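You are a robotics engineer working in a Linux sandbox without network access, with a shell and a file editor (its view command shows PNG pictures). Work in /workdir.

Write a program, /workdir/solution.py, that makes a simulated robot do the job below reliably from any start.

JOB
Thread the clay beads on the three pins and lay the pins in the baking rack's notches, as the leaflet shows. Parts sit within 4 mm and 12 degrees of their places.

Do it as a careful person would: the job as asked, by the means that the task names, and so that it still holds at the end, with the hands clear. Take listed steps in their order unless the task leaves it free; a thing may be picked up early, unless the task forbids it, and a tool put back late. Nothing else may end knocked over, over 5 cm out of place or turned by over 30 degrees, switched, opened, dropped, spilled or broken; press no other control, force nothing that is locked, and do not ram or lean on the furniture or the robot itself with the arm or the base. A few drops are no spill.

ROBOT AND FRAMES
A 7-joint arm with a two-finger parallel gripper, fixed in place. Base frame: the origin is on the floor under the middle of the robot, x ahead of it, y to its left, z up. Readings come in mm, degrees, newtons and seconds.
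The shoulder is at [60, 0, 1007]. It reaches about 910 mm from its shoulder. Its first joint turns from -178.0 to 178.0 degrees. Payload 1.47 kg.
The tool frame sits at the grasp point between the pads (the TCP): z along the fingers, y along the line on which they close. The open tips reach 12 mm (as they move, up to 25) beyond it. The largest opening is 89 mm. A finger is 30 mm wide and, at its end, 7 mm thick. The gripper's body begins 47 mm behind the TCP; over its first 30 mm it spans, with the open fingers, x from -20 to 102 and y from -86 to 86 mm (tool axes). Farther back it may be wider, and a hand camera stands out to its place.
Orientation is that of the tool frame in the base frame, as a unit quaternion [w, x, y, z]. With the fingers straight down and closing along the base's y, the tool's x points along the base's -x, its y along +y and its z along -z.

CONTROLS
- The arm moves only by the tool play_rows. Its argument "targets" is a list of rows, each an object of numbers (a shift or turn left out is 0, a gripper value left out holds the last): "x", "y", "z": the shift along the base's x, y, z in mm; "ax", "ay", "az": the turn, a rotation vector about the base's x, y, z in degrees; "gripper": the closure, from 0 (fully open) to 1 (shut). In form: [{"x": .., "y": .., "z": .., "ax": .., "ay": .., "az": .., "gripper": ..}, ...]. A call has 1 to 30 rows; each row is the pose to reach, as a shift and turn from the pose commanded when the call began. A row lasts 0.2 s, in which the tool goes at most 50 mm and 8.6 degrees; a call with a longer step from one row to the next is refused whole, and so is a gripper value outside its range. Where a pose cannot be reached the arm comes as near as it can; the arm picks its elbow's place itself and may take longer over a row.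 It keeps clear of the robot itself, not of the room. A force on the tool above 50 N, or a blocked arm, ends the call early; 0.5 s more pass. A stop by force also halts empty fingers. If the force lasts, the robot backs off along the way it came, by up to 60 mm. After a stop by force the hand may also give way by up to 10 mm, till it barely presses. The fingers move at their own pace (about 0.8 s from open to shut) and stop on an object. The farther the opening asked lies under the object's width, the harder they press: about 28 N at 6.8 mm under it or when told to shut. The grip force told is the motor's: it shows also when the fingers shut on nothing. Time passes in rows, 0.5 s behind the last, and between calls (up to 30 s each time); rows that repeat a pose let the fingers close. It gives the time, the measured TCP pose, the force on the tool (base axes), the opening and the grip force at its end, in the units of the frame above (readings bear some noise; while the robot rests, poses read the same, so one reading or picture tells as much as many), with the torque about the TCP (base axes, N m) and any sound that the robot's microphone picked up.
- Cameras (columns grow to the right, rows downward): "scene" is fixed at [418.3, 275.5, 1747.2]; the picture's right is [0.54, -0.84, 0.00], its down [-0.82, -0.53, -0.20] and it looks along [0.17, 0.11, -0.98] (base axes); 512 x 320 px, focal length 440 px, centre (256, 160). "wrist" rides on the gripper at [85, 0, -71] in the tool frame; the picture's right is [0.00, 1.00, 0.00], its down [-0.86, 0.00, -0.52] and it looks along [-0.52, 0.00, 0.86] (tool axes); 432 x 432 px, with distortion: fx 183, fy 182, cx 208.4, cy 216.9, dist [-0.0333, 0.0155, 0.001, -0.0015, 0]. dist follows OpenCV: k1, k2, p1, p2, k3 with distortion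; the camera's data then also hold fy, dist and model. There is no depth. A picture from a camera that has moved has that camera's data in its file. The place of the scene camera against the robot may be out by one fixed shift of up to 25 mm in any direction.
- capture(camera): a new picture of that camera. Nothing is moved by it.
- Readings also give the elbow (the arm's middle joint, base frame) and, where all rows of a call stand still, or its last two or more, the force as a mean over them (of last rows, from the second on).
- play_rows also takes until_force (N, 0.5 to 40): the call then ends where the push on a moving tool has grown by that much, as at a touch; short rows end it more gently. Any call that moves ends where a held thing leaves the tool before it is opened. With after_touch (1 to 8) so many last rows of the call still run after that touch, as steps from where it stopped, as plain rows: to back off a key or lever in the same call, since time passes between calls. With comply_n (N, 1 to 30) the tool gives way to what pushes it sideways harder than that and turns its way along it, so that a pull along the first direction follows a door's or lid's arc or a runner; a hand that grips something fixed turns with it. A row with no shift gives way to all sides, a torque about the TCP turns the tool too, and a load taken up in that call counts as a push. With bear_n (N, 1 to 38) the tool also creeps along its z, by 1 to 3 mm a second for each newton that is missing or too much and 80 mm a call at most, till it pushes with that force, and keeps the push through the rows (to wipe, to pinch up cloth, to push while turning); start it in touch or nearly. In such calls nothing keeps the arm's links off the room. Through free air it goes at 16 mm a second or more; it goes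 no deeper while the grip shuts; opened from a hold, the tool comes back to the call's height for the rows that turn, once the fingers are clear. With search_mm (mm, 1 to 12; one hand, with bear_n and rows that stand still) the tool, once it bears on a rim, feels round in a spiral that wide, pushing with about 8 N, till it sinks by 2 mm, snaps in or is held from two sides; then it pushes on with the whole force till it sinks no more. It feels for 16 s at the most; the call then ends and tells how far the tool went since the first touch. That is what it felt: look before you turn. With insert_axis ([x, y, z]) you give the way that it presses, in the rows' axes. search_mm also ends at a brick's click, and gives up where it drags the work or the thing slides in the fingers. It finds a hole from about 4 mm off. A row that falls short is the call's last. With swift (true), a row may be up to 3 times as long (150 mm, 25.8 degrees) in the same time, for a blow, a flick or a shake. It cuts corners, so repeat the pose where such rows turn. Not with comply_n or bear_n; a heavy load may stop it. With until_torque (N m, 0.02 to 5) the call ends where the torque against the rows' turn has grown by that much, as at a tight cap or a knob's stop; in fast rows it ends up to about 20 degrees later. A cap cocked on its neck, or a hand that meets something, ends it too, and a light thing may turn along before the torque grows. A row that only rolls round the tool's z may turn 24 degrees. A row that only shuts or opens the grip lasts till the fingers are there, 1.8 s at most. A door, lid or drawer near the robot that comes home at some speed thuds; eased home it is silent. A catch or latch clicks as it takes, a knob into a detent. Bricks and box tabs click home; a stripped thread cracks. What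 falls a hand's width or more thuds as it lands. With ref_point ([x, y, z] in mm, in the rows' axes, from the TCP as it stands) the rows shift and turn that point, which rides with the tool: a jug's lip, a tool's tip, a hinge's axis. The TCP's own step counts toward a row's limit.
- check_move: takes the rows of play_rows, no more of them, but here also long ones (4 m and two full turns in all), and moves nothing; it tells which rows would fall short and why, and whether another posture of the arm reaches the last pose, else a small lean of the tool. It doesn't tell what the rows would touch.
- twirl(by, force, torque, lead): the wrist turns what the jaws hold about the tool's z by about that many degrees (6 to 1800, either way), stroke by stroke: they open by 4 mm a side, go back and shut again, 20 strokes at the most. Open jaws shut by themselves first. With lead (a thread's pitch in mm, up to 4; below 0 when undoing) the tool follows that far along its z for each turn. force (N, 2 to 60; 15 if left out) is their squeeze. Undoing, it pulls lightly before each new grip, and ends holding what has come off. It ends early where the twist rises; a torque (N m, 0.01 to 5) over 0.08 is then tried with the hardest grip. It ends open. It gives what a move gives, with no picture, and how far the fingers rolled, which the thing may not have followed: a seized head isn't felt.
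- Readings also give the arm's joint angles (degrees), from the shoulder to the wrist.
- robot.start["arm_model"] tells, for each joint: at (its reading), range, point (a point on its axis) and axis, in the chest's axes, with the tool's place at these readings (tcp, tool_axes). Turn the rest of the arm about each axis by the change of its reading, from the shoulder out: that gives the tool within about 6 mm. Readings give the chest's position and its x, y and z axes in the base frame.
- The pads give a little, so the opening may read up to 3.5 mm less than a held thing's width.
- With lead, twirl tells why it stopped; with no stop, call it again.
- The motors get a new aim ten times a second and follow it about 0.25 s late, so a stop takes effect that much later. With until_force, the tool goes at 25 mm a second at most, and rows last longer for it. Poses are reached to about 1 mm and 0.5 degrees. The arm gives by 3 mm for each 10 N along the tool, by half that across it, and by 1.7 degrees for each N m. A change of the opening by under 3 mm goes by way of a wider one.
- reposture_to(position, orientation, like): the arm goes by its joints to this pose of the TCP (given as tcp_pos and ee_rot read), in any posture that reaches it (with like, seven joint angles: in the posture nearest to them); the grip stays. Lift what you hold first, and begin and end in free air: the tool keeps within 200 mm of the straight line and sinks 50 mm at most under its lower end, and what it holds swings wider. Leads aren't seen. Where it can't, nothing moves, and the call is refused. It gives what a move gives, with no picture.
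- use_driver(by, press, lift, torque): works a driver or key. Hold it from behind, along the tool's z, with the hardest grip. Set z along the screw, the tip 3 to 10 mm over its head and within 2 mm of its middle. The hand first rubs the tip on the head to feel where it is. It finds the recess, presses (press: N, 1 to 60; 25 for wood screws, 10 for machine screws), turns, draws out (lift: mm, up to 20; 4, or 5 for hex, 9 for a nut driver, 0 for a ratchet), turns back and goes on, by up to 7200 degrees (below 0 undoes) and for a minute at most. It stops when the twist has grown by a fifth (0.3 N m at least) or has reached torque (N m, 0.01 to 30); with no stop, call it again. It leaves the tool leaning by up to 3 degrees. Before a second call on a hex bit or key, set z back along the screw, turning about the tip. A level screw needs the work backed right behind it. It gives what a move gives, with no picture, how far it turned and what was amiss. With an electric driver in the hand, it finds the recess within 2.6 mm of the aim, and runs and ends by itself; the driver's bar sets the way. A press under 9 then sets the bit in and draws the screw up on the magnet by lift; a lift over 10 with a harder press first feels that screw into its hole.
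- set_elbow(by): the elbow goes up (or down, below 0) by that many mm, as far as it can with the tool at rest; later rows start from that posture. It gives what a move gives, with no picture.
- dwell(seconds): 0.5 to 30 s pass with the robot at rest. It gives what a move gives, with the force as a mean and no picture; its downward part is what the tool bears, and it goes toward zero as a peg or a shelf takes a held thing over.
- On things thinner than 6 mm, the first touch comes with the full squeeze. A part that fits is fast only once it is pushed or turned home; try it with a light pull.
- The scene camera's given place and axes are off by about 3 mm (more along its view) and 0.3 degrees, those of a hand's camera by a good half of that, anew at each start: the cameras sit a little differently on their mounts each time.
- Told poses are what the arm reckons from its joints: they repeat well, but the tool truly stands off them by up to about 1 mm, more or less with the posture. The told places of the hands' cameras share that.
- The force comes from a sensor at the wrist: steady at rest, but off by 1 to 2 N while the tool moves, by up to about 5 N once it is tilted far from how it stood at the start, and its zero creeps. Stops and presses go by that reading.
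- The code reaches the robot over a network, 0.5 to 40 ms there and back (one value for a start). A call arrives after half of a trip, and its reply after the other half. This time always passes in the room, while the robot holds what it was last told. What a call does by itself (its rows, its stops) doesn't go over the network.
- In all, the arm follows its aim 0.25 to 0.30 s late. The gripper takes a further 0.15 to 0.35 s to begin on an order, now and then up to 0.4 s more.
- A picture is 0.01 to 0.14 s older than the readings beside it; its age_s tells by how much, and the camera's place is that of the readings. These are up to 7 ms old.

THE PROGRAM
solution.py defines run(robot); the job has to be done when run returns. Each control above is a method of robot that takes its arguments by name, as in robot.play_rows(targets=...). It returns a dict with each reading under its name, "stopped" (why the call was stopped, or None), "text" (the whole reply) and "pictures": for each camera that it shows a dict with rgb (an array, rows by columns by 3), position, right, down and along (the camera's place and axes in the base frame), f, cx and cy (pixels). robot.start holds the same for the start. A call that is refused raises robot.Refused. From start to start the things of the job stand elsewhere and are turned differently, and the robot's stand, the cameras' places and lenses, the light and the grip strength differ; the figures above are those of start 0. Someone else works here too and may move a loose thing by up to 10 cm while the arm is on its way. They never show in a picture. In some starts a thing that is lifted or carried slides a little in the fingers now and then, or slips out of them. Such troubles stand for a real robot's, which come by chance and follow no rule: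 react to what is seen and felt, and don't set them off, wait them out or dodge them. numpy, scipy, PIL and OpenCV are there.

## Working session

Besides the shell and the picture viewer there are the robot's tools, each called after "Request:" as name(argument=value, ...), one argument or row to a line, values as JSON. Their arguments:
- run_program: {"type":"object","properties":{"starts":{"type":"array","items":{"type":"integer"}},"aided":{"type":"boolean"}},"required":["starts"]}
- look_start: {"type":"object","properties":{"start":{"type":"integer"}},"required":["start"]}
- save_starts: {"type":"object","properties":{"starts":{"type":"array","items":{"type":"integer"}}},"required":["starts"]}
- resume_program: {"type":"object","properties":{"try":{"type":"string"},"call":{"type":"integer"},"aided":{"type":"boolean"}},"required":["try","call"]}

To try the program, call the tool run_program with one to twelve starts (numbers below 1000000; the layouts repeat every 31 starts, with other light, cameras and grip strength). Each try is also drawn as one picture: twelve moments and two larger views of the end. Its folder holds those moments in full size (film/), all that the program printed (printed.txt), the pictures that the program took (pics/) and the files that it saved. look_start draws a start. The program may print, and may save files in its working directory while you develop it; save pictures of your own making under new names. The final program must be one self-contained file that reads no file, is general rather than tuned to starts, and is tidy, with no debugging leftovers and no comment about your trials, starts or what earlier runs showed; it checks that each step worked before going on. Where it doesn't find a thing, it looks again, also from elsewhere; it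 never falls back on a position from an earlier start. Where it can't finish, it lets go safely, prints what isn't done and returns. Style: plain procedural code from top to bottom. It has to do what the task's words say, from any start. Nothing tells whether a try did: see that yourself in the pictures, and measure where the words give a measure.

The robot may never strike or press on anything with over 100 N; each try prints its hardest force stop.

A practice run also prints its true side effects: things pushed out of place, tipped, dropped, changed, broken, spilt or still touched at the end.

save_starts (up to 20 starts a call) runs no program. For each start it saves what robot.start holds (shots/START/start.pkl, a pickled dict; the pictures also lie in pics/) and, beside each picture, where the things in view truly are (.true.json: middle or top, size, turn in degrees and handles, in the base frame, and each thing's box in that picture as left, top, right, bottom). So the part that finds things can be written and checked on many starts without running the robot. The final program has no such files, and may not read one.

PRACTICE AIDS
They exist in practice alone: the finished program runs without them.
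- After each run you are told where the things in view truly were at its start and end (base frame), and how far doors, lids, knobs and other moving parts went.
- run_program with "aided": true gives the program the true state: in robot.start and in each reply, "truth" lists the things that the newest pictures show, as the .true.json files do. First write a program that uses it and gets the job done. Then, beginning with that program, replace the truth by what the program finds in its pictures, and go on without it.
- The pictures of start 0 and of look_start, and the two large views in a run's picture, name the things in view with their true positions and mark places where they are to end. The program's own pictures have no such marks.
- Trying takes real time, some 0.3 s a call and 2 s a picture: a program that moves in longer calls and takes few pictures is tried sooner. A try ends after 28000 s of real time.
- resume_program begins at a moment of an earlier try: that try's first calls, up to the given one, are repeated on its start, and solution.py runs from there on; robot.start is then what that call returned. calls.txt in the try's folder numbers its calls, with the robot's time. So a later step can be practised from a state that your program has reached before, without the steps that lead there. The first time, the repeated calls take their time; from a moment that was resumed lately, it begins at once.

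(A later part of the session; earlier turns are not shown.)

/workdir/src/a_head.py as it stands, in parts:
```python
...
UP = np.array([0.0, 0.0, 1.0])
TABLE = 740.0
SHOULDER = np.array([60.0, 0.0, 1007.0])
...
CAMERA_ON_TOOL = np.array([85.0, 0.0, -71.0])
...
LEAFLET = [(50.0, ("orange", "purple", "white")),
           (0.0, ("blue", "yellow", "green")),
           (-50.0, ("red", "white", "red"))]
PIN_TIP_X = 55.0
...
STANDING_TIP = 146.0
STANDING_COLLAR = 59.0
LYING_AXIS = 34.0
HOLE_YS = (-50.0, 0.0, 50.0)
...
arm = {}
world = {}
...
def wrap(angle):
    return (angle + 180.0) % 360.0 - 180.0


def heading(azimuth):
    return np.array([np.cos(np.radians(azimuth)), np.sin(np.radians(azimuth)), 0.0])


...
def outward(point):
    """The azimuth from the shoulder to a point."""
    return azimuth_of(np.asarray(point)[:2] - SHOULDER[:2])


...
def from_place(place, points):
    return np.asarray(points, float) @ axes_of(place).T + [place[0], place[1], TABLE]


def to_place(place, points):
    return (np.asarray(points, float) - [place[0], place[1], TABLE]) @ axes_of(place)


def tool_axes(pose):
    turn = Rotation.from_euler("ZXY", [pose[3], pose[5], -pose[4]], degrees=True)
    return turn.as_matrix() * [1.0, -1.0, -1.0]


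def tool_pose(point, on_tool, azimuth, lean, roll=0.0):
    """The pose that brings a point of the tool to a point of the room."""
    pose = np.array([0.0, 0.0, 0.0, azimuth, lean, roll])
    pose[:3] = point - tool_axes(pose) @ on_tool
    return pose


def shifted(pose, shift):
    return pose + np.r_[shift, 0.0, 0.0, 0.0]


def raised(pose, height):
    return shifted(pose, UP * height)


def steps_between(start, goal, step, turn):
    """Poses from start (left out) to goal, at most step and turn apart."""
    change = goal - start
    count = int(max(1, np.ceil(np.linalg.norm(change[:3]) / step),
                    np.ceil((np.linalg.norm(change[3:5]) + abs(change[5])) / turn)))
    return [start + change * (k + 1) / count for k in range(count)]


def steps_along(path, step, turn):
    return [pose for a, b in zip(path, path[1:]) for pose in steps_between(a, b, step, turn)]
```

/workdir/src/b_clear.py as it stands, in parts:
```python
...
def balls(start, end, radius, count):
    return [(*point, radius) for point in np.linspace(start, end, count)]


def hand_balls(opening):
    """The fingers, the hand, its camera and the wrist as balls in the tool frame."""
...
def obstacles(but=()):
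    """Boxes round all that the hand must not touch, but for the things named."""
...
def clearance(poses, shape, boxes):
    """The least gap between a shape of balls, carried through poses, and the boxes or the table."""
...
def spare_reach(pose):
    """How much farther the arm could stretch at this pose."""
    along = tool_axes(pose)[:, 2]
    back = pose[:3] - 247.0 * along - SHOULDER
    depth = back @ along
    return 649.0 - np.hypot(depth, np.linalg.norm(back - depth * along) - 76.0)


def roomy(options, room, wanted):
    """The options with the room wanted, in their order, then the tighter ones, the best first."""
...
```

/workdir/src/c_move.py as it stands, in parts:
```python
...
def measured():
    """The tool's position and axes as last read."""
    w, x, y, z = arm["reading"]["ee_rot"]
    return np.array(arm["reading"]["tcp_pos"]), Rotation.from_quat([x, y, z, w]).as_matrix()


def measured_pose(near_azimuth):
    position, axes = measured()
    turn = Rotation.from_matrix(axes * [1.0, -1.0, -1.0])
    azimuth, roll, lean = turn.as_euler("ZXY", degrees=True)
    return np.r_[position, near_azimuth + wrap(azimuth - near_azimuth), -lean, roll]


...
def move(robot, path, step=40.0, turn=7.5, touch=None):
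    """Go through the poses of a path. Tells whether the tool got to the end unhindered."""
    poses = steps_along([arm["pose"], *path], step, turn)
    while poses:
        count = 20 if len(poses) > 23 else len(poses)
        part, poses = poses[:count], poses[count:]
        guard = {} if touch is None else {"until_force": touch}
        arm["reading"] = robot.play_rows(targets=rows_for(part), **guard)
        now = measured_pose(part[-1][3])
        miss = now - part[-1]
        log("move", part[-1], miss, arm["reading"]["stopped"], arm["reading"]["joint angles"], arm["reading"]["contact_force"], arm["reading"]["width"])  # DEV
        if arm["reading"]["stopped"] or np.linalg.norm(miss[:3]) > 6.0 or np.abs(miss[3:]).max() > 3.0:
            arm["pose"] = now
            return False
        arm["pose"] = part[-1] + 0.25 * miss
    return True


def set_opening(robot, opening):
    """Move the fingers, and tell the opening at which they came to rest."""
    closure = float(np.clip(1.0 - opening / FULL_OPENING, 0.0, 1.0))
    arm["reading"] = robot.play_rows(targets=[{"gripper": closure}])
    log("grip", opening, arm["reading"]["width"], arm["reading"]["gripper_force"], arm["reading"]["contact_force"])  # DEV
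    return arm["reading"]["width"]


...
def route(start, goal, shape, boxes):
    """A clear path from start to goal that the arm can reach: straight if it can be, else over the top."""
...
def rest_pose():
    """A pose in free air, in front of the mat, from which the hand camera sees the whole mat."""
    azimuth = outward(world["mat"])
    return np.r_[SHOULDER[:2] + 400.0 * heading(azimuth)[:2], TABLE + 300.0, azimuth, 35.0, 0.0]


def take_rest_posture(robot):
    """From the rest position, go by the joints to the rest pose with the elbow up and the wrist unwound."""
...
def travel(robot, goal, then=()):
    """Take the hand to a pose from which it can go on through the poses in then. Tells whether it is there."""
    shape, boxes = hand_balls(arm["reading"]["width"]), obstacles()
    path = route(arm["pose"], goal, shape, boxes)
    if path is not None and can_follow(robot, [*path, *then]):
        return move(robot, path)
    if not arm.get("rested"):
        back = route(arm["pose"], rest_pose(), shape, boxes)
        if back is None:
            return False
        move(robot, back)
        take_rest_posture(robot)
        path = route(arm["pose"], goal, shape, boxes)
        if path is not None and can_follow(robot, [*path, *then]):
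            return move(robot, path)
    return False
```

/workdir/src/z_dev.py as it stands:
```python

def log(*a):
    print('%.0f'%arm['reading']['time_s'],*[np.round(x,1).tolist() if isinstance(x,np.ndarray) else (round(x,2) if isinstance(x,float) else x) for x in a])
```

View /workdir/view/a.png

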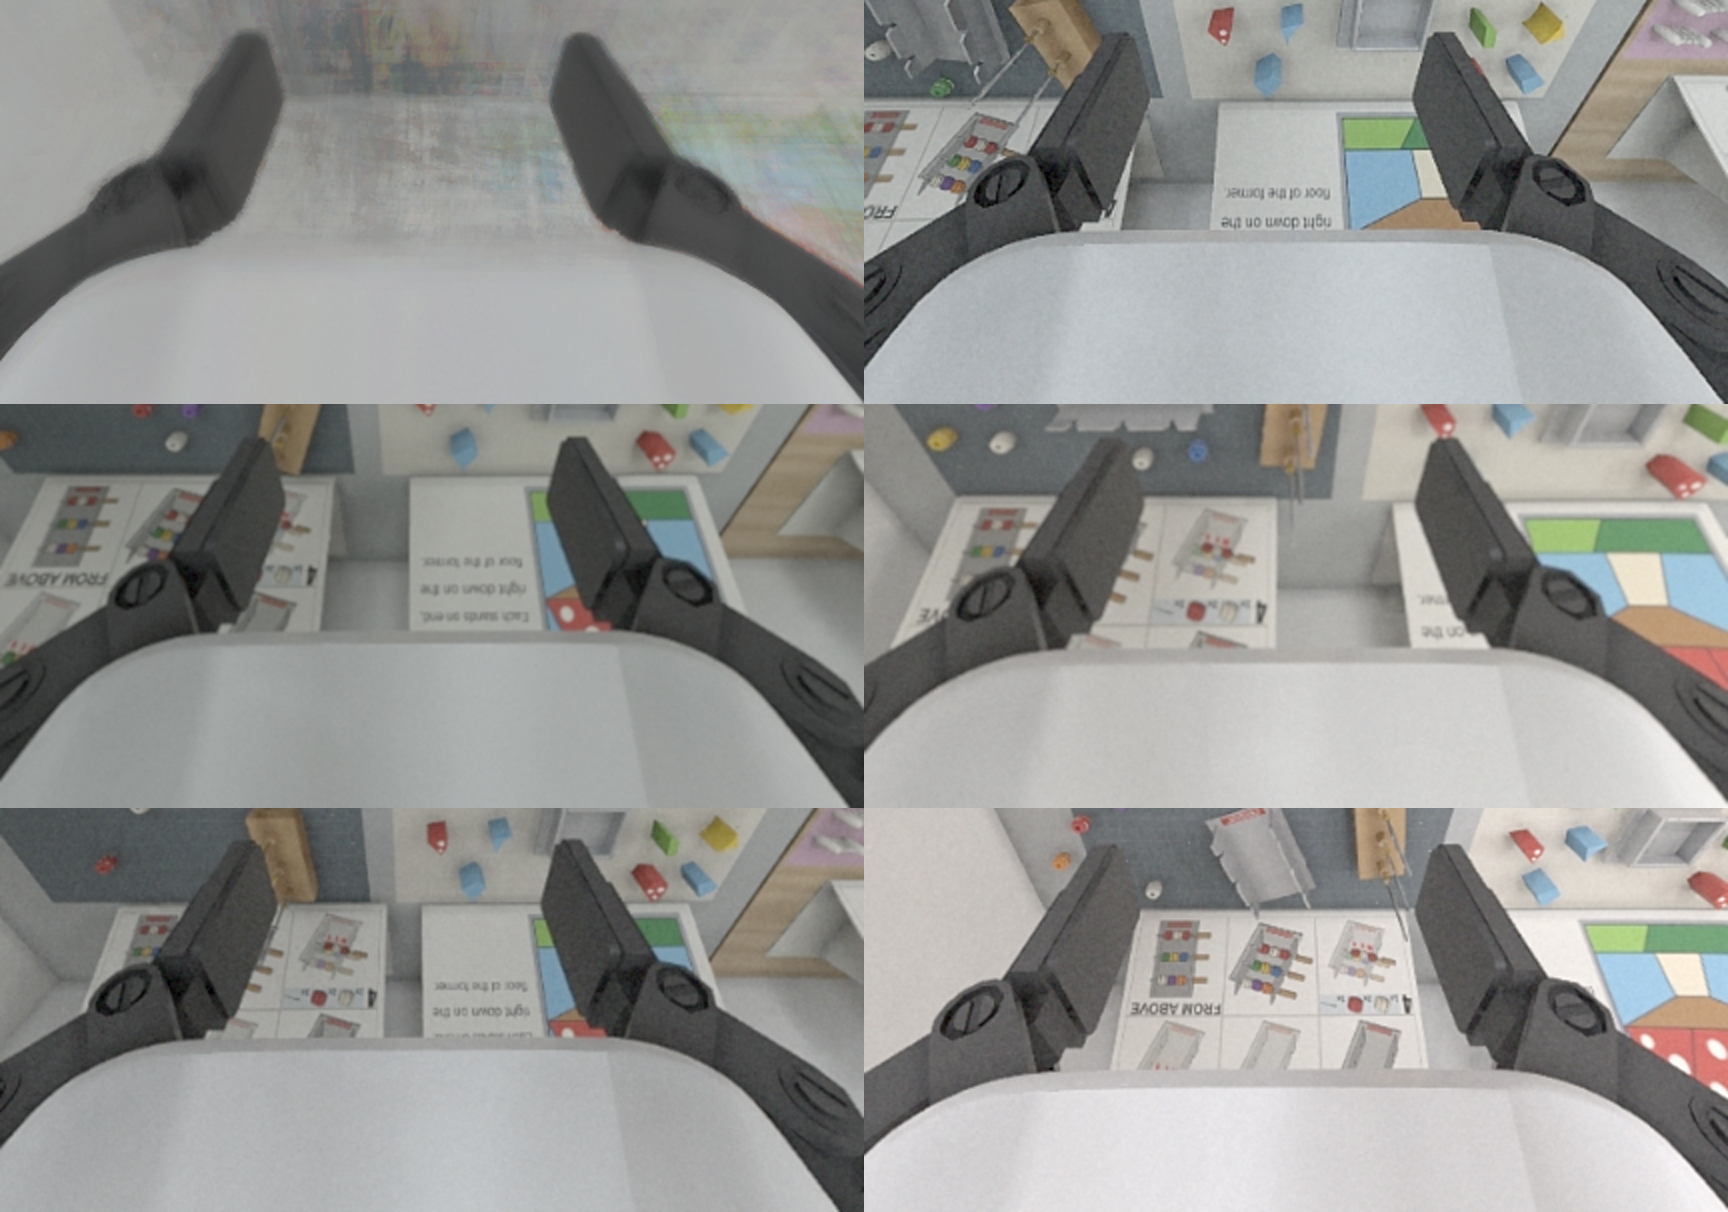

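```bash
cd /workdir && cat > dev/aided.py <<'E'
import pickle
SHOTS=[]
def snap(robot,label):
    r=robot.capture(camera='wrist'); p=dict(r['pictures']['wrist'])
    p['label']=label; p['truth']=r['truth']; p['tcp']=measured(); p['width']=arm['reading']['width']
    p['png']=cv2.imencode('.png',p.pop('rgb'))[1]; p['world']=pickle.loads(pickle.dumps(world)); SHOTS.append(p)
    for t in r['truth']:
        if 'clay bead' in t['name'] and t['centre'][2]<755 and label not in ('rest','survey'):
            if not any(b['colour'] in t['name'] and np.linalg.norm(b['centre']-t['centre'])<3 for b in world['beads']):
                same=[b for b in world['beads'] if b['colour'] in t['name'] and not any(b['colour'] in u['name'] and np.linalg.norm(b['centre']-u['centre'])<3 for u in r['truth'])]
                if same:
                    b=min(same,key=lambda b:np.linalg.norm(b['centre']-t['centre']))
                    if np.linalg.norm(b['centre']-t['centre'])<110 and t['tilt']<20: log('MOVED bead',label,b['centre'],t); b['centre']=np.array(t['centre'])
    update(r['truth'],label)
    return r['truth']
def T(tr,name,near=None):
    c=[t for t in tr if name in t['name']]
    if near is not None: c.sort(key=lambda t:np.linalg.norm(np.array(t['centre'])-near))
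    return c[0] if c else None
def inhand(tr,name,what):
    p,R=measured(); t=T(tr,name,p)
    if t: log('HELD',what,R.T@(np.array(t['centre'])-p),t['tilt'],t['centre'],arm['reading']['width'])
    else: log('HELD',what,'unseen',arm['reading']['width'])
def cam_pose(point,az,lean=31.0): return tool_pose(np.asarray(point,float),CAMERA_ON_TOOL,az,lean)
def bead_hold(lean):
    a=8.0/(np.cos(np.radians(lean))+np.sin(np.radians(lean)))
    return np.array([a-15,0,25-a])
def update(tr,label=''):
    for k in ('rack','block'):
        t=T(tr,k)
        if t:
            n=[*t['centre'][:2],t['yaw']]
            if k in world and np.abs(np.array(n)-world[k]).max()>1.5: log('MOVED',k,label,world[k],n)
            world[k]=np.array(n)
def look_over(robot,point,height,label):
    shape=hand_balls(arm['reading']['width']); boxes=obstacles()
    opts=sorted(itertools.product(range(-90,91,30),(5,20,35),(0,30,60,100)),key=lambda o:abs(o[0])/3+o[1]+o[2])
    opts=[cam_pose(np.r_[point[:2],TABLE+height+h]-(l-5)*3*heading(outward(point)+a),outward(point)+a,l) for a,l,h in opts]
    for g in roomy(opts,lambda g:min(clearance([g],shape,boxes),spare_reach(g)),20):
        if travel(robot,g): break
    return snap(robot,label)
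def lost(robot,name):
    log('LOST',name,arm['reading']['text']); set_opening(robot,38); travel(robot,rest_pose()); tr=snap(robot,'lostrest')
    for t in tr:
        if name in t['name']:
            log('  is',t)
            if t['tilt']>20 and t['centre'][2]>700: look_over(robot,np.array(t['centre']),190,'lying')
def run(robot):
    try: job(robot)
    finally: pickle.dump(SHOTS,open('shots.pkl','wb'))
def job(robot):
    arm['reading']=robot.start; arm['pose']=measured_pose(180.)
    tr=robot.start['truth']; pins=np.array([t['centre'] for t in tr if 'pin' in t['name']]).mean(0)
    world.update(mat=np.array([650,pins[1]-200,0.]) if pins[1]<400 else np.array([570,455,45.]),laid=[],beads=[],standing={y:[] for y in HOLE_YS})
    rest=rest_pose(); move(robot,[np.r_[rest[:3],arm['pose'][3:]]]); take_rest_posture(robot)
    tr=snap(robot,'rest')
    t=T(tr,'leaflet')
    if t and pins[1]<400: world['mat']=np.array([t['centre'][0]-252,t['centre'][1]-15,0.])
    log('mat',world['mat'],t)
    seen={}
    for y in (150,0,-170):
        c=from_place(world['mat'],[-160,y,310]); travel(robot,cam_pose(c,outward(c),20)); tr=snap(robot,'survey')
        for t in tr:
            if 'clay bead' in t['name']: seen[tuple(t['centre'])]=t
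    world['beads']=[dict(colour=t['name'].split()[0],centre=np.array(t['centre'])) for t in seen.values()]
    log('beads',len(world['beads']))
    set_opening(robot,38)
    look_over(robot,from_place(world['block'],[0,0,0]),270,'block')
    for notch,colours in LEAFLET:
        hole=min(world['standing'],key=lambda y:np.linalg.norm(from_place(world['block'],[0,y,0])[:2]-SHOULDER[:2]))
        for colour in colours:
            bead=[b for b in world['beads'] if b['colour']==colour][0]
            for attempt in range(4):
                c=bead['centre']; shape=hand_balls(38); boxes=obstacles([bead])
                opts=sorted(itertools.product(range(-100,101,10),(45,50,40,55,35,60,30)),key=lambda o:abs(o[0])+6*abs(o[1]-45))
                opts=[tool_pose(c,bead_hold(l),outward(c)+a,l) for a,l in opts]
                room=lambda g:min(clearance([raised(g,h) for h in (0,12,25,45,70)],shape,boxes),spare_reach(g)-5,spare_reach(raised(g,70))-5)
                for g in roomy(opts,room,8):
                    if travel(robot,raised(g,50),[g]): break
                else: log('NO GRASP'); return
                log('grasp',colour,g,room(g))
                tr=snap(robot,'hover '+colour); t=T(tr,colour+' clay bead',c)
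                if t is None or np.linalg.norm(t['centre']-c)>3:
                    log('MOVED target',c,t)
                    if t is None: travel(robot,rest_pose()); t=T(snap(robot,'rest2'),colour+' clay bead',c)
                    bead['centre']=np.array(t['centre']); continue
                move(robot,[raised(g,25)]); move(robot,[g],step=5,touch=5)
                w=set_opening(robot,0)
                if w<15: log('MISSED'); set_opening(robot,38); move(robot,[raised(g,50)]); snap(robot,'missed'); continue
                break
            world['beads']=[b for b in world['beads'] if b is not bead]
            move(robot,[raised(g,50)]); inhand(snap(robot,'lifted '+colour),colour+' clay bead','lifted')
            if arm['reading']['width']<15: lost(robot,colour); continue
            lean=g[4]; hold=bead_hold(lean); n=len(world['standing'][hole])
            tip=from_place(world['block'],[0,hole,STANDING_TIP]); boxes=obstacles([hole]); shape=hand_balls(36)
            depth=STANDING_TIP-STANDING_COLLAR-20*n-10-5
            opts=[tool_pose(tip,hold,outward(tip)+a,lean) for a in sorted(range(-100,101,10),key=lambda a:abs(abs(a)-50)-(a>0))]
            def sides(g): return [shifted(g,UP*25+85*heading(g[3]+a)) for a in (145,-145)]
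            room=lambda g:min(clearance([raised(g,h) for h in np.linspace(-depth,30,6)]+sides(g),shape,boxes),spare_reach(raised(g,30))-5,*[spare_reach(v)-5 for v in sides(g)])
            for g in roomy(opts,room,10):
                views=sides(g)
                if travel(robot,views[0],[views[1],raised(g,20),raised(g,-depth)]): break
            else: log('NO THREAD'); return
            tr=snap(robot,'side '+colour); inhand(tr,colour+' clay bead','side')
            move(robot,[views[1]]); tr=snap(robot,'side '+colour)
            if arm['reading']['width']<15: lost(robot,colour); continue
            p,R=measured(); t=T(tr,colour+' clay bead',p); h=R.T@(np.array(t['centre'])-p); h[1]=0
            if np.linalg.norm(h-hold)>2 or t['tilt']>3: log('SLID',h,t); hold=h; lean=lean
            tip=from_place(world['block'],[0,hole,STANDING_TIP]); tip=np.array(T(tr,'baking pin',tip)['centre'])+UP*68
            g=tool_pose(tip,hold,g[3],lean)
            move(robot,[raised(g,25),raised(g,16)]); tr=snap(robot,'above '+colour); inhand(tr,colour+' clay bead','above')
            if arm['reading']['width']<15: lost(robot,colour); continue
            ok=move(robot,[raised(g,-depth)],step=5,touch=4); log('THREAD',ok,arm['pose'][2]-g[2])
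            if arm['pose'][2]-g[2]>-15: log('BLOCKED'); snap(robot,'blocked'); return
            set_opening(robot,38); world['standing'][hole].append(colour)
            move(robot,[raised(g,25),views[0]]); tr=snap(robot,'threaded '+colour); log('ON',T(tr,colour+' clay bead',tip))
        move(robot,[views[1]]); snap(robot,'threaded2')
        look_over(robot,from_place(world['rack'],[0,0,0]),200,'rack'); rack=world['rack']
        tip=from_place(world['block'],[0,hole,STANDING_TIP]); boxes=obstacles([hole]); G=np.array([-15.,0,13]); cover=13
        done=False
        for lean,a,roll,wind in sorted(itertools.product((85,90,80,70),range(-60,61,15),(0,15,-15,30,-30),(0,1)),key=lambda o:abs(o[0]-85)*2+abs(o[1])+abs(o[2])+40*o[3]):
            G[2]=13 if lean>=85 else 17
            g=tool_pose(tip-UP*cover,G,outward(tip)+a,lean); pre=shifted(g,UP*25-50*heading(g[3]))
            seat=from_place(rack,[PIN_TIP_X+1.0-cover,notch,LYING_AXIS]); rel=wrap(rack[2]-outward(seat))
            if wind:
                if abs(rel)<150: continue
                rel-=360*np.sign(rel)
            lay=tool_pose(seat,G,outward(seat)+rel,lean-90,roll)
            if min(spare_reach(g),spare_reach(raised(g,60)),spare_reach(raised(lay,40)))<8: continue
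            shape=hand_balls(20)
            if clearance(steps_between(pre,g,10,5),shape,boxes)<6 or clearance([lay,raised(lay,20),raised(lay,45)],shape,obstacles([hole,'rack']))<5: continue
            d=tool_axes(g).T@UP; full=np.vstack([hand_balls(4),balls(G-d*118,G-d*20,10.,10)])
            up=shifted(g,UP*75-20*heading(g[3])); mid=np.r_[SHOULDER[:2]+520*heading(outward(tip))[:2],TABLE+225,g[3],lean-80,0]
            mid2=mid.copy(); mid2[3]=lay[3]
            p2=route(mid2,raised(lay,45),full,boxes)
            if p2 is None: continue
            carry=[raised(g,30),up,mid,mid2,*p2]
            log('try lay',lean,a,roll,wind,clearance(steps_along(carry,12,5),full,boxes))
            if travel(robot,pre,[g,*carry,lay]): done=True; break
        if not done: log('NO LAY'); return
        set_opening(robot,20); snap(robot,'prepin'); move(robot,[g],step=5,touch=4); set_opening(robot,0)
        del world['standing'][hole]
        move(robot,carry[:1],step=10); inhand(snap(robot,'pinlift'),'baking pin','lift')
        move(robot,carry[1:],step=25,turn=6); tr=snap(robot,'pinover'); inhand(tr,'baking pin','over')
        if arm['reading']['width']<2: lost(robot,'pin'); return
        if np.abs(world['rack']-rack).max()>3: log('RACK MOVED UNDER PIN'); return
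        move(robot,[raised(lay,20)],step=15); ok=move(robot,[raised(lay,1)],step=4,touch=4); log('LAY',ok,arm['pose'][2]-lay[2])
        set_opening(robot,20); move(robot,[raised(lay,45)],step=15); world['laid'].append(notch); set_opening(robot,32)
        tr=look_over(robot,from_place(rack,[0,notch,0]),180,'laid')
        def report(tr):
            out=[]
            for t in tr:
                q=to_place(world['rack'],t['centre'])
                if abs(q[1]-notch)<15 and abs(q[0])<45 and 'rack' not in t['name']: out+=[t['name'].split()[0],q]
            log('LAID',*out)
        report(tr)
        c=from_place(rack,[9.5,notch,33]); shape=hand_balls(30); boxes=obstacles(['rack']); H=np.array([0,0,19.])
        opts=[tool_pose(c,H,outward(c)+wrap(rack[2]+f-outward(c)),0,r) for r in (0,10,-10,20,-20) for f in sorted((0,180),key=lambda f:abs(wrap(rack[2]+f-outward(c))))]
        room=lambda g:min(clearance([g,raised(g,20),raised(g,40)],shape,boxes),spare_reach(raised(g,35))-5)
        for g in roomy(opts,room,5):
            if travel(robot,raised(g,35),[g]): break
        else: log('NO SPREAD'); continue
        move(robot,[g],step=5,touch=4); set_opening(robot,17); move(robot,[shifted(g,3.5*heading(rack[2]))],step=1,touch=5); set_opening(robot,30); move(robot,[raised(g,35)],step=15)
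        report(look_over(robot,from_place(rack,[0,notch,0]),180,'spread'))
        set_opening(robot,38)
    look_over(robot,from_place(world['rack'],[0,0,0]),200,'end'); log('DONE')
E
python - <<'E'
import re
s=open('/workdir/src/c_move.py').read()
s=s.replace("""        now = measured_pose(part[-1][3])
        miss = now - part[-1]
""","""        now = measured_pose(part[-1][3])
        if not arm["reading"]["stopped"] and np.linalg.norm(now[:3] - part[-1][:3]) > 1.5:
            log("settle", now - part[-1])  # DEV
            arm["reading"] = robot.dwell(seconds=1.0)
            now = measured_pose(part[-1][3])
        miss = now - part[-1]
""")
s=s.replace("""    if not arm.get("rested"):
""","""    if np.abs(arm["pose"] - rest_pose()).max() > 5.0:
""")
open('/workdir/src/c_move.py','w').write(s)
E
cat src/a_head.py src/b_clear.py src/c_move.py src/z_dev.py dev/aided.py > solution.py; python -c "import solution"
```

```text
(no output)
```

Request:
run_program(
  starts=[0,2,6,9],
  aided=true,
)

```text
start 0: the program ran to its end; ended at 374 s after 359 calls; force stops 0; side effects: none; picture: runs/008_start0/film.png
truly, at the start (base frame, mm): steel baking rack middle [431.0, 343.0, 763.0], turned -163.0 degrees; baking pin middle [384.0, 568.0, 818.0], turned -66.0 degrees; red clay bead middle [581.0, 268.0, 750.0], turned -149.0 degrees; white clay bead middle [698.0, 221.0, 750.0], turned 45.0 degrees; red clay bead middle [619.0, 455.0, 750.0], turned -33.0 degrees; baking pin middle [430.0, 588.0, 818.0], turned -66.0 degrees; blue clay bead middle [635.0, 396.0, 750.0], turned 122.0 degrees; yellow clay bead middle [586.0, 191.0, 750.0], turned 166.0 degrees; green clay bead middle [569.0, 449.0, 750.0], turned -55.0 degrees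; baking pin middle [476.0, 608.0, 818.0], turned -66.0 degrees; orange clay bead middle [701.0, 168.0, 750.0], turned -60.0 degrees; purple clay bead middle [733.0, 201.0, 750.0], turned 62.0 degrees; white clay bead middle [523.0, 432.0, 750.0], turned 93.0 degrees
truly, at the end (base frame, mm): steel baking rack middle [431.0, 343.0, 763.0], turned -163.0 degrees; baking pin middle [458.0, 299.0, 774.0], turned 107.0 degrees; red clay bead middle [437.0, 397.0, 773.0], turned 107.0 degrees; white clay bead middle [426.0, 290.0, 773.0], turned -73.0 degrees; red clay bead middle [398.0, 385.0, 773.0], turned 107.0 degrees; baking pin middle [444.0, 347.0, 774.0], turned 107.0 degrees; blue clay bead middle [453.0, 350.0, 773.0], turned -73.0 degrees; yellow clay bead middle [431.0, 344.0, 773.0], turned -73.0 degrees; green clay bead middle [412.0, 338.0, 773.0], turned 107.0 degrees; baking pin middle [429.0, 395.0, 774.0], turned 107.0 degrees; orange clay bead middle [467.0, 302.0, 773.0], turned 107.0 degrees; purple clay bead middle [446.0, 296.0, 773.0], turned -73.0 degrees; white clay bead middle [417.0, 391.0, 773.0], turned -73.0 degrees; drilled pin block middle [430.0, 588.0, 754.0], turned -66.0 degrees; medium red clay log middle [331.0, 695.0, 760.0], turned 85.0 degrees; dark green clay log middle [235.0, 671.0, 760.0], turned -65.0 degrees
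, 965.0, 197.0, 5.0, 0.0] [0.0, -0.4, 0.4, -0.2, 0.1, -0.1] None [-115.1, -56.5, 141.7, 39.4, -146.6, -95.3, 25.0] [0.0, 0.5, -0.4] 3.7
351 move [359.9, 373.5, 830.6, 197.0, -5.0, 0.0] [-0.4, -0.5, -0.2, 0.1, -0.1, 0.2] None [-100.5, -41.3, 138.1, 91.6, -150.5, -54.2, 12.1] [0.2, 0.8, 0.4] 3.7
351 HELD over [-73.8, -0.0, 15.0] 90 [431.0, 395.0, 822.0] 3.7
352 move [359.9, 373.5, 805.6, 197.0, -5.0, 0.0] [0.2, -0.2, -0.5, 0.1, -0.1, 0.2] None [-101.0, -43.6, 138.7, 92.5, -148.4, -51.6, 10.6] [0.3, 0.4, -0.3] 3.7
353 move [359.9, 373.5, 786.6, 197.0, -5.0, 0.0] [0.0, -0.1, 0.1, 0.1, -0.1, 0.2] None [-101.5, -45.3, 139.4, 93.2, -146.7, -49.8, 9.4] [0.0, 0.7, -0.2] 3.7
353 LAY True 1.01
355 grip 20 20.1 0.2 [0.1, 0.7, 0.2]
356 move [359.9, 373.5, 830.6, 197.0, -5.0, 0.0] [0.0, -0.0, 0.2, 0.1, -0.1, 0.2] None [-100.5, -41.5, 138.0, 91.3, -150.4, -54.4, 12.1] [0.4, 0.7, 0.2] 20.1
357 grip 32 31.9 0.0 [0.2, 0.7, 0.1]
357 check every row is in reach
361 move [363.5, 332.8, 841.9, 47.6, 5.0, 0.0] [0.2, 0.3, 0.7, -0.2, 0.0, -0.2] None [-85.2, -52.3, 105.3, 105.0, -121.2, -65.2, 132.8] [0.1, 0.7, 0.2] 31.9
361 LAID red [-24.7, -50.0, 33.0] red [15.2, -49.6, 33.0] baking [-15.2, -49.7, 34.0] white [-4.8, -49.8, 33.0]
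361 check every row is in reach
363 move [407.3, 388.0, 827.0, 17.0, 0.0, 0.0] [0.2, -0.1, 0.4, -0.1, 0.1, -0.2] None [-99.9, -70.3, 105.3, 73.5, -113.6, -81.7, 174.2] [0.4, 0.3, 0.3] 31.9
365 move [407.3, 388.0, 792.0, 17.0, 0.0, 0.0] [0.1, -0.1, -0.2, 0.0, 0.1, -0.1] None [-100.1, -71.8, 108.6, 75.1, -112.9, -77.6, 173.3] [0.1, 0.6, 0.2] 31.9
367 grip 17 20.5 10.8 [0.1, 0.7, 0.3]
368 move [403.9, 387.0, 792.0, 17.0, 0.0, 0.0] [-0.6, -0.3, 0.1, 0.0, 0.1, -0.1] None [-99.1, -71.4, 108.5, 76.8, -113.0, -77.2, 172.8] [0.2, 0.5, 0.2] 20.5
369 grip 30 30.1 0.0 [0.1, 0.6, 0.3]
370 move [407.3, 388.0, 827.0, 17.0, 0.0, 0.0] [0.1, 0.2, -0.1, 0.0, 0.1, -0.1] None [-100.0, -69.9, 105.9, 73.5, -114.1, -81.3, 174.2] [0.0, 0.8, 0.1] 30.1
370 check every row is in reach
372 move [363.5, 332.8, 841.9, 47.6, 5.0, 0.0] [-0.3, -0.0, -0.7, -0.2, 0.0, 0.0] None [-85.4, -52.7, 105.2, 105.2, -120.6, -65.6, 132.2] [0.0, 0.3, 0.2] 30.1
372 LAID red [-21.5, -49.9, 33.0] red [19.3, -49.8, 33.0] baking [-13.3, -50.3, 34.0] white [-0.6, -50.0, 33.0]
373 grip 38 38.1 0.1 [0.1, 0.6, 0.3]
373 check every row is in reach
374 move [373.4, 289.7, 861.9, 42.8, 5.0, 0.0] [-1.3, 0.2, -0.2, -0.0, 0.2, 0.1] None [-84.8, -49.6, 100.0, 110.9, -122.4, -65.9, 130.7] [0.3, 1.0, 0.6] 38.1
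374 DONE

start 2: the program ran to its end; ended at 350 s after 312 calls; force stops 0; side effects: none; picture: runs/008_start2/film.png
truly, at the start (base frame, mm): steel baking rack middle [610.0, 63.0, 763.0], turned -95.0 degrees; baking pin middle [572.0, 165.0, 818.0], turned -90.0 degrees; red clay bead middle [569.0, -53.0, 750.0], turned -141.0 degrees; white clay bead middle [622.0, -66.0, 750.0], turned 169.0 degrees; red clay bead middle [627.0, 236.0, 750.0], turned 107.0 degrees; baking pin middle [622.0, 165.0, 818.0], turned -90.0 degrees; blue clay bead middle [648.0, -24.0, 750.0], turned 136.0 degrees; yellow clay bead middle [421.0, -203.0, 750.0], turned -93.0 degrees; green clay bead middle [555.0, -106.0, 750.0], turned -129.0 degrees; baking pin middle [672.0, 165.0, 818.0], turned -90.0 degrees; orange clay bead middle [471.0, 109.0, 750.0], turned 16.0 degrees; purple clay bead middle [463.0, 8.0, 750.0], turned 173.0 degrees; white clay bead middle [694.0, -210.0, 750.0], turned 2.0 degrees; drilled pin block middle [622.0, 165.0, 754.0], turned -90.0 degrees; dark green clay log middle [541.0, 409.0, 760.0], turned -110.0 degrees; medium red clay log middle [625.0, 358.0, 760.0], turned 40.0 degrees
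truly, at the end (base frame, mm): steel baking rack middle [610.0, 63.0, 763.0], turned -95.0 degrees; baking pin middle [661.0, 70.0, 774.0], turned 174.0 degrees; red clay bead middle [562.0, 88.0, 773.0], turned 175.0 degrees; white clay bead middle [658.0, 36.0, 773.0], turned 175.0 degrees; red clay bead middle [558.0, 45.0, 773.0], turned -5.0 degrees; baking pin middle [611.0, 74.0, 774.0], turned 174.0 degrees; blue clay bead middle [612.0, 83.0, 773.0], turned -6.0 degrees; yellow clay bead middle [610.0, 60.0, 773.0], turned 174.0 degrees; green clay bead middle [608.0, 40.0, 773.0], turned 174.0 degrees; baking pin middle [561.0, 79.0, 774.0], turned 175.0 degrees; orange clay bead middle [662.0, 79.0, 773.0], turned -6.0 degrees; purple clay bead middle [660.0, 56.0, 773.0], turned 174.0 degrees; white clay bead middle [560.0, 68.0, 773.0], turned -5.0 degrees; drilled pin block middle [622.0, 165.0, 754.0], turned -90.0 degrees; bead leaflet middle [835.0, 36.0, 873.0], turned -85.0 degrees; medium red clay log middle [625.0, 358.0, 760.0], turned 40.0 degrees
.4
316 HELD lift [-69.7, 0.5, 18.3] 0 [672.0, 165.0, 848.0] 3.4
321 move [562.1, 135.4, 965.0, -8.1, 5.0, 0.0] [0.3, -0.4, -0.2, 0.2, 0.1, -0.1] None [6.2, 6.5, 10.1, 110.9, -3.9, 58.3, 26.0] [-0.6, 0.0, -0.6] 3.4
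326 move [555.0, 8.5, 830.6, -95.0, -5.0, 0.0] [0.2, -0.5, -0.5, 0.1, 0.2, -0.1] None [-0.5, 15.5, -0.2, 121.8, 7.2, 42.7, 88.9] [-0.1, 0.4, -1.0] 3.4
326 HELD over [-70.0, 0.2, 18.0] 89 [561.0, 79.0, 818.0] 3.4
327 move [555.0, 8.5, 805.6, -95.0, -5.0, 0.0] [0.1, -0.1, 0.1, 0.1, -0.1, 0.2] None [-0.6, 18.1, 0.0, 122.9, 8.1, 38.6, 88.0] [-0.4, 0.3, -0.5] 3.4
328 move [555.0, 8.5, 786.6, -95.0, -5.0, 0.0] [-0.2, 0.3, -0.3, 0.1, -0.1, 0.2] None [-0.6, 20.5, 0.1, 123.3, 8.6, 35.8, 87.5] [-0.3, 0.0, -0.3] 3.4
328 LAY True 0.91
330 grip 20 20.1 0.1 [-0.4, 0.4, 0.1]
331 move [555.0, 8.5, 830.6, -95.0, -5.0, 0.0] [0.2, -0.1, 0.6, 0.1, -0.1, 0.3] None [-0.2, 15.2, -0.5, 122.1, 7.7, 42.3, 88.5] [0.0, 0.3, -0.6] 20.1
332 grip 32 31.9 0.0 [-0.2, 0.6, -0.4]
332 check every row is in reach
335 move [482.4, 56.9, 841.9, 7.7, 5.0, 0.0] [-0.4, -0.3, 0.4, 0.0, 0.2, -0.1] None [-1.1, 0.1, 8.7, 141.1, -0.3, 33.6, 0.2] [-0.5, 0.0, 0.0] 31.9
335 LAID red [-20.7, -50.0, 33.0] red [18.5, -50.6, 33.0] baking [-11.7, -50.2, 34.0] white [-0.6, -50.2, 33.0]
335 check every row is in reach
338 move [559.4, 57.9, 827.0, 85.0, 0.0, 0.0] [0.1, -0.6, 0.0, 0.1, 0.1, 0.1] None [-6.1, 17.6, 13.1, 119.8, -5.6, 43.2, -74.5] [-0.1, 0.4, -0.3] 31.9
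340 move [559.4, 57.9, 792.0, 85.0, 0.0, 0.0] [0.1, 0.4, 0.0, 0.1, -0.0, 0.2] None [-5.4, 21.8, 12.3, 120.7, -7.2, 38.3, -73.2] [-0.5, 0.1, -0.2] 31.9
341 grip 17 20.5 6.3 [-0.4, 0.1, -0.1]
343 move [559.1, 54.4, 792.0, 85.0, 0.0, 0.0] [0.2, -0.3, -0.4, -0.1, -0.0, 0.2] None [-5.8, 21.7, 12.2, 120.8, -7.2, 38.2, -73.7] [-0.4, -0.2, -0.4] 20.5
344 grip 30 29.6 0.0 [-0.4, 0.0, -0.4]
345 move [559.4, 57.9, 827.0, 85.0, 0.0, 0.0] [-0.5, 0.0, 0.0, 0.1, -0.0, 0.0] None [-6.1, 17.6, 13.2, 119.9, -5.7, 43.2, -74.3] [-0.1, 0.2, -0.3] 29.6
345 check every row is in reach
348 move [482.4, 56.9, 841.9, 7.7, 5.0, 0.0] [0.1, -0.1, 0.5, -0.1, 0.0, -0.2] None [-0.3, 0.3, 8.0, 140.9, -0.4, 33.8, 0.4] [-0.6, 0.3, -0.1] 29.6
348 LAID red [-20.7, -50.0, 33.0] red [22.5, -50.2, 33.0] baking [-11.7, -50.2, 34.0] white [-0.6, -50.2, 33.0]
349 grip 38 37.6 0.1 [-0.3, -0.1, -0.6]
349 check every row is in reach
350 move [532.0, 54.1, 861.9, 6.5, 5.0, 0.0] [0.2, -0.6, 0.2, 0.0, 0.1, -0.1] None [-0.8, 6.1, 7.3, 129.7, -1.4, 39.1, 1.0] [-0.2, 0.1, -0.5] 37.6
350 DONE

start 6: the program ran to its end; ended at 345 s after 313 calls; force stops 0; side effects: none; picture: runs/008_start6/film.png
truly, at the start (base frame, mm): steel baking rack middle [608.0, -221.0, 763.0], turned 167.0 degrees; baking pin middle [579.0, -73.0, 818.0], turned -63.0 degrees; red clay bead middle [464.0, -132.0, 750.0], turned 34.0 degrees; white clay bead middle [580.0, -348.0, 750.0], turned -153.0 degrees; red clay bead middle [376.0, -121.0, 750.0], turned -92.0 degrees; baking pin middle [624.0, -50.0, 818.0], turned -63.0 degrees; blue clay bead middle [485.0, -233.0, 750.0], turned 92.0 degrees; yellow clay bead middle [419.0, -309.0, 750.0], turned 94.0 degrees; green clay bead middle [562.0, -412.0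, 750.0], turned -140.0 degrees; baking pin middle [668.0, -28.0, 818.0], turned -63.0 degrees; orange clay bead middle [640.0, -385.0, 750.0], turned 150.0 degrees; purple clay bead middle [505.0, -45.0, 750.0], turned -18.0 degrees; white clay bead middle [502.0, -333.0, 750.0], turned -40.0 degrees; drilled pin block middle [624.0, -50.0, 754.0], turned -63.0 degrees; medium red clay log middle [625.0, 158.0, 760.0], turned 40.0 degrees; dark green clay log middle [541.0, 209.0, 760.0], turned -110.0 degrees
truly, at the end (base frame, mm): steel baking rack middle [608.0, -221.0, 763.0], turned 167.0 degrees; baking pin middle [527.0, -12.0, 759.0], turned -122.0 degrees; red clay bead middle [538.0, 46.0, 750.0], turned -91.0 degrees; white clay bead middle [553.0, -27.0, 764.0], turned 77.0 degrees; red clay bead middle [579.0, 45.0, 750.0], turned 81.0 degrees; baking pin middle [620.0, -223.0, 774.0], turned 77.0 degrees; blue clay bead middle [628.0, -225.0, 773.0], turned -103.0 degrees; yellow clay bead middle [606.0, -221.0, 773.0], turned 77.0 degrees; green clay bead middle [587.0, -216.0, 773.0], turned 77.0 degrees; baking pin middle [544.0, 45.0, 749.0], turned -101.0 degrees; orange clay bead middle [519.0, -8.0, 756.0], turned 101.0 degrees; purple clay bead middle [536.0, -18.0, 760.0], turned -125.0 degrees; white clay bead middle [559.0, 45.0, 750.0], turned 102.0 degrees; drilled pin block middle [624.0, -50.0, 754.0], turned -63.0 degrees; bead leaflet middle [853.0, -146.0, 873.0], turned -89.0 degrees; medium red clay log middle [625.0, 158.0, 760.0], turned 40.0 degrees
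.3, 157.9, 10.2, 0.1]
316 move [561.7, -159.0, 805.6, -193.0, -5.0, 0.0] [15.7, 134.2, 157.3, 158.1, 10.1, 0.1] None [31.6, 65.5, -91.0, 68.8, -112.2, -94.3, 175.8] [-0.6, -0.7, 0.0] 3.6
317 settle [3.2, 45.3, 59.5, 54.8, 4.1, 0.5]
318 move [571.8, -72.7, 900.0, -91.4, 1.5, 0.0] [3.2, 45.2, 59.7, 54.9, 4.1, 0.5] None [32.7, 66.8, -93.3, 71.5, -110.3, -94.5, 175.4] [-0.6, -0.7, 0.0] 3.6
318 LAY False 174.06
319 grip 20 20.0 0.0 [-0.2, -0.7, 0.2]
320 settle [12.4, 130.3, 128.1, 155.9, 10.6, 0.6]
322 move [561.7, -159.0, 830.6, -193.0, -5.0, 0.0] [12.4, 130.2, 128.1, 155.9, 10.6, 0.6] None [32.8, 66.8, -93.3, 72.0, -110.4, -94.4, 175.5] [0.0, -1.0, 0.3] 20.0
323 grip 32 32.0 0.0 [-0.2, -1.1, 0.2]
323 check every row is in reach
325 move [544.2, -149.2, 841.9, -17.1, 5.0, 0.0] [-0.8, -0.4, -0.7, -0.2, -0.0, 0.2] None [22.5, 66.7, -79.4, 88.1, -110.2, -77.6, 135.2] [-0.4, -1.4, -0.1] 32.0
325 LAID
325 check would fall short: row 3 (row 3: joint 6 at its end (1 is at the shoulder); short by 35.0 mm and 0.0 degrees; another posture of the arm reaches the last pose)
326 move [428.2, -156.2, 1040.0, -23.0, 35.0, -0.0] [-0.9, 0.2, 0.2, -0.3, 0.2, -0.0] None [62.6, 49.3, -127.7, 130.3, -111.7, -68.3, 115.8] [0.9, -1.7, 0.7] 32.0
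332 reposture [427.8, -156.4, 1039.7, -23.0, 34.9, -0.0] None [-22.4, -40.1, -0.6, 153.7, -0.8, 31.5, 0.5]
332 check every row is in reach
334 move [610.0, -170.1, 827.0, -13.0, 0.0, 0.0] [0.8, 0.0, -0.2, 0.1, 0.1, 0.1] None [-17.3, 29.2, 0.1, 101.3, 0.1, 49.4, -4.3] [-0.6, -1.1, -0.8] 32.0
336 move [610.0, -170.1, 792.0, -13.0, 0.0, 0.0] [0.2, 0.1, 0.1, 0.1, 0.1, 0.1] None [-17.3, 32.6, 0.1, 102.3, 0.1, 45.0, -4.3] [-0.7, -0.5, 0.2] 32.0
337 grip 17 16.9 0.1 [-0.6, -0.5, 0.0]
339 move [606.6, -169.4, 792.0, -13.0, 0.0, 0.0] [-0.1, 0.5, -0.1, 0.0, 0.1, 0.1] None [-17.3, 32.0, 0.1, 103.4, 0.1, 44.5, -4.3] [-0.5, -0.9, -0.3] 16.9
340 grip 30 29.9 0.0 [-0.5, -1.0, -0.1]
341 move [610.0, -170.1, 827.0, -13.0, 0.0, 0.0] [0.1, -0.2, 0.4, 0.1, 0.2, 0.1] None [-17.2, 29.1, 0.0, 101.4, 0.1, 49.3, -4.4] [-0.2, -0.8, -0.1] 29.9
341 check every row is in reach
342 move [544.2, -149.2, 841.9, -17.1, 5.0, 0.0] [-0.3, 0.7, -0.3, -0.1, -0.0, -0.1] None [-16.1, 13.5, -0.9, 123.7, 0.3, 37.8, 0.1] [-0.4, -0.9, 0.0] 29.9
342 LAID
344 grip 38 38.0 0.0 [-0.4, -1.1, 0.1]
344 check every row is in reach
345 move [535.2, -191.6, 861.9, -22.0, 5.0, 0.0] [0.5, -0.3, 0.8, -0.3, 0.1, -0.0] None [-18.8, 12.3, -3.3, 121.3, 1.0, 41.3, -0.4] [-0.7, -0.8, -0.1] 38.0
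345 DONE

start 9: the program ran to its end; ended at 359 s after 304 calls; force stops 0; side effects: none; picture: runs/008_start9/film.png
truly, at the start (base frame, mm): steel baking rack middle [701.0, -57.0, 763.0], turned -82.0 degrees; baking pin middle [661.0, 61.0, 818.0], turned -88.0 degrees; red clay bead middle [660.0, -220.0, 750.0], turned -27.0 degrees; white clay bead middle [568.0, 115.0, 750.0], turned 48.0 degrees; red clay bead middle [683.0, -173.0, 750.0], turned -137.0 degrees; baking pin middle [711.0, 63.0, 818.0], turned -88.0 degrees; blue clay bead middle [576.0, -7.0, 750.0], turned 19.0 degrees; yellow clay bead middle [485.0, -66.0, 750.0], turned -30.0 degrees; green clay bead middle [674.0, -305.0, 750.0], turned -84.0 degrees; baking pin middle [761.0, 64.0, 818.0], turned -88.0 degrees; orange clay bead middle [783.0, -240.0, 750.0], turned 20.0 degrees; purple clay bead middle [459.0, -198.0, 750.0], turned 173.0 degrees; white clay bead middle [614.0, -310.0, 750.0], turned 94.0 degrees; dark green clay log middle [591.0, 359.0, 760.0], turned -110.0 degrees; small red clay log middle [562.0, 458.0, 760.0], turned -35.0 degrees; medium red clay log middle [675.0, 308.0, 760.0], turned 40.0 degrees
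truly, at the end (base frame, mm): steel baking rack middle [701.0, -57.0, 763.0], turned -82.0 degrees; baking pin middle [749.0, -38.0, 774.0], turned -172.0 degrees; red clay bead middle [648.0, -43.0, 773.0], turned 8.0 degrees; white clay bead middle [754.0, -72.0, 773.0], turned 8.0 degrees; red clay bead middle [655.0, -86.0, 773.0], turned -172.0 degrees; baking pin middle [700.0, -46.0, 774.0], turned -172.0 degrees; blue clay bead middle [698.0, -38.0, 773.0], turned 8.0 degrees; yellow clay bead middle [702.0, -60.0, 773.0], turned 8.0 degrees; green clay bead middle [705.0, -80.0, 773.0], turned -172.0 degrees; baking pin middle [650.0, -52.0, 774.0], turned -172.0 degrees; orange clay bead middle [747.0, -30.0, 773.0], turned 8.0 degrees; purple clay bead middle [751.0, -52.0, 773.0], turned -172.0 degrees; white clay bead middle [652.0, -66.0, 773.0], turned 8.0 degrees; drilled pin block middle [711.0, 63.0, 754.0], turned -88.0 degrees; bead leaflet middle [915.0, -4.0, 873.0], turned -90.0 degrees; medium red clay log middle [675.0, 308.0, 760.0], turned 40.0 degrees
0 [761.0, 66.0, 848.0] 3.7
331 move [577.8, 47.8, 965.0, -18.0, 5.0, 0.0] [-0.5, 0.1, 0.3, 0.0, 0.2, 0.1] None [-31.1, 7.8, 39.0, 111.0, -8.3, 58.4, 29.5] [0.8, 0.3, 0.1] 3.7
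336 move [659.7, -122.5, 830.6, -82.0, -5.0, 0.0] [0.7, 0.8, 0.4, 0.1, -0.0, 0.0] None [-34.1, 40.3, 27.7, 87.3, -15.0, 58.5, 78.0] [0.5, 0.4, 0.1] 3.7
336 HELD over [-70.0, -0.7, 18.2] 90 [651.0, -51.0, 819.0] 3.7
337 move [659.7, -122.5, 805.6, -82.0, -5.0, 0.0] [0.2, -0.2, -0.2, 0.1, 0.1, 0.0] None [-33.5, 42.3, 26.5, 88.2, -15.7, 55.5, 78.2] [0.9, 0.0, -0.5] 3.7
338 move [659.7, -122.5, 786.6, -82.0, -5.0, 0.0] [-0.3, 0.5, -0.1, 0.1, 0.1, -0.1] None [-33.0, 43.8, 25.7, 88.8, -16.2, 53.4, 78.4] [1.6, 0.3, -0.2] 3.7
338 LAY True 0.96
339 grip 20 20.0 0.1 [0.7, 0.5, 0.0]
341 move [659.7, -122.5, 830.6, -82.0, -5.0, 0.0] [-0.8, 0.6, -0.9, 0.1, -0.0, -0.1] None [-33.3, 39.9, 26.5, 87.7, -14.1, 58.2, 77.5] [0.5, 0.1, 0.0] 20.0
342 grip 32 32.0 0.0 [0.5, -0.1, 0.1]
342 check every row is in reach
345 move [573.5, -55.5, 841.9, -6.2, 5.0, 0.0] [-0.1, 0.1, -0.1, -0.3, 0.1, -0.1] None [-50.1, 21.4, 45.9, 120.6, -23.5, 41.3, 16.8] [0.6, 0.4, 0.1] 32.0
345 LAID red [-21.2, -50.5, 33.0] red [18.2, -50.0, 33.0] baking [-12.0, -49.8, 34.0] white [-1.0, -50.3, 33.0]
345 check every row is in reach
347 move [652.8, -73.4, 827.0, -82.0, 0.0, 0.0] [-0.0, -0.6, -0.1, -0.1, 0.2, -0.0] None [-28.3, 35.9, 26.0, 94.6, -18.6, 53.8, 86.5] [0.3, -0.1, 0.2] 32.0
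349 move [652.8, -73.4, 792.0, -82.0, 0.0, 0.0] [-0.0, 0.2, -0.5, 0.1, 0.2, -0.0] None [-28.5, 39.6, 26.0, 95.3, -21.5, 50.1, 88.2] [0.3, 0.2, 0.0] 32.0
350 grip 17 20.5 8.1 [0.7, -0.1, 0.3]
352 move [653.3, -76.8, 792.0, -82.0, 0.0, 0.0] [-0.1, -0.9, 0.3, 0.1, 0.2, -0.0] None [-28.8, 39.7, 25.9, 95.0, -21.4, 50.3, 87.7] [0.5, 0.5, 0.2] 20.5
353 grip 30 29.9 0.0 [0.7, -0.1, 0.1]
354 move [652.8, -73.4, 827.0, -82.0, 0.0, 0.0] [0.1, -0.0, 0.4, 0.1, 0.1, 0.1] None [-28.9, 36.1, 26.8, 94.5, -19.3, 54.0, 86.9] [0.7, 0.2, -0.1] 29.9
354 check every row is in reach
357 move [573.5, -55.5, 841.9, -6.2, 5.0, 0.0] [-0.1, 0.3, -0.2, 0.2, -0.1, -0.1] None [-50.1, 21.6, 45.9, 120.4, -23.5, 41.5, 16.4] [0.7, 0.2, -0.3] 29.9
357 LAID red [-21.2, -50.5, 33.0] red [22.3, -49.6, 33.0] baking [-12.0, -49.8, 34.0] white [2.1, -49.8, 33.0]
358 grip 38 38.0 0.1 [0.5, 0.1, 0.2]
358 check every row is in reach
359 move [622.8, -50.0, 861.9, -5.1, 5.0, 0.0] [0.2, -0.1, -0.9, -0.1, -0.2, -0.0] None [-43.5, 28.4, 43.3, 107.3, -25.6, 49.1, 17.1] [0.9, -0.1, 0.1] 38.0
359 DONE
```

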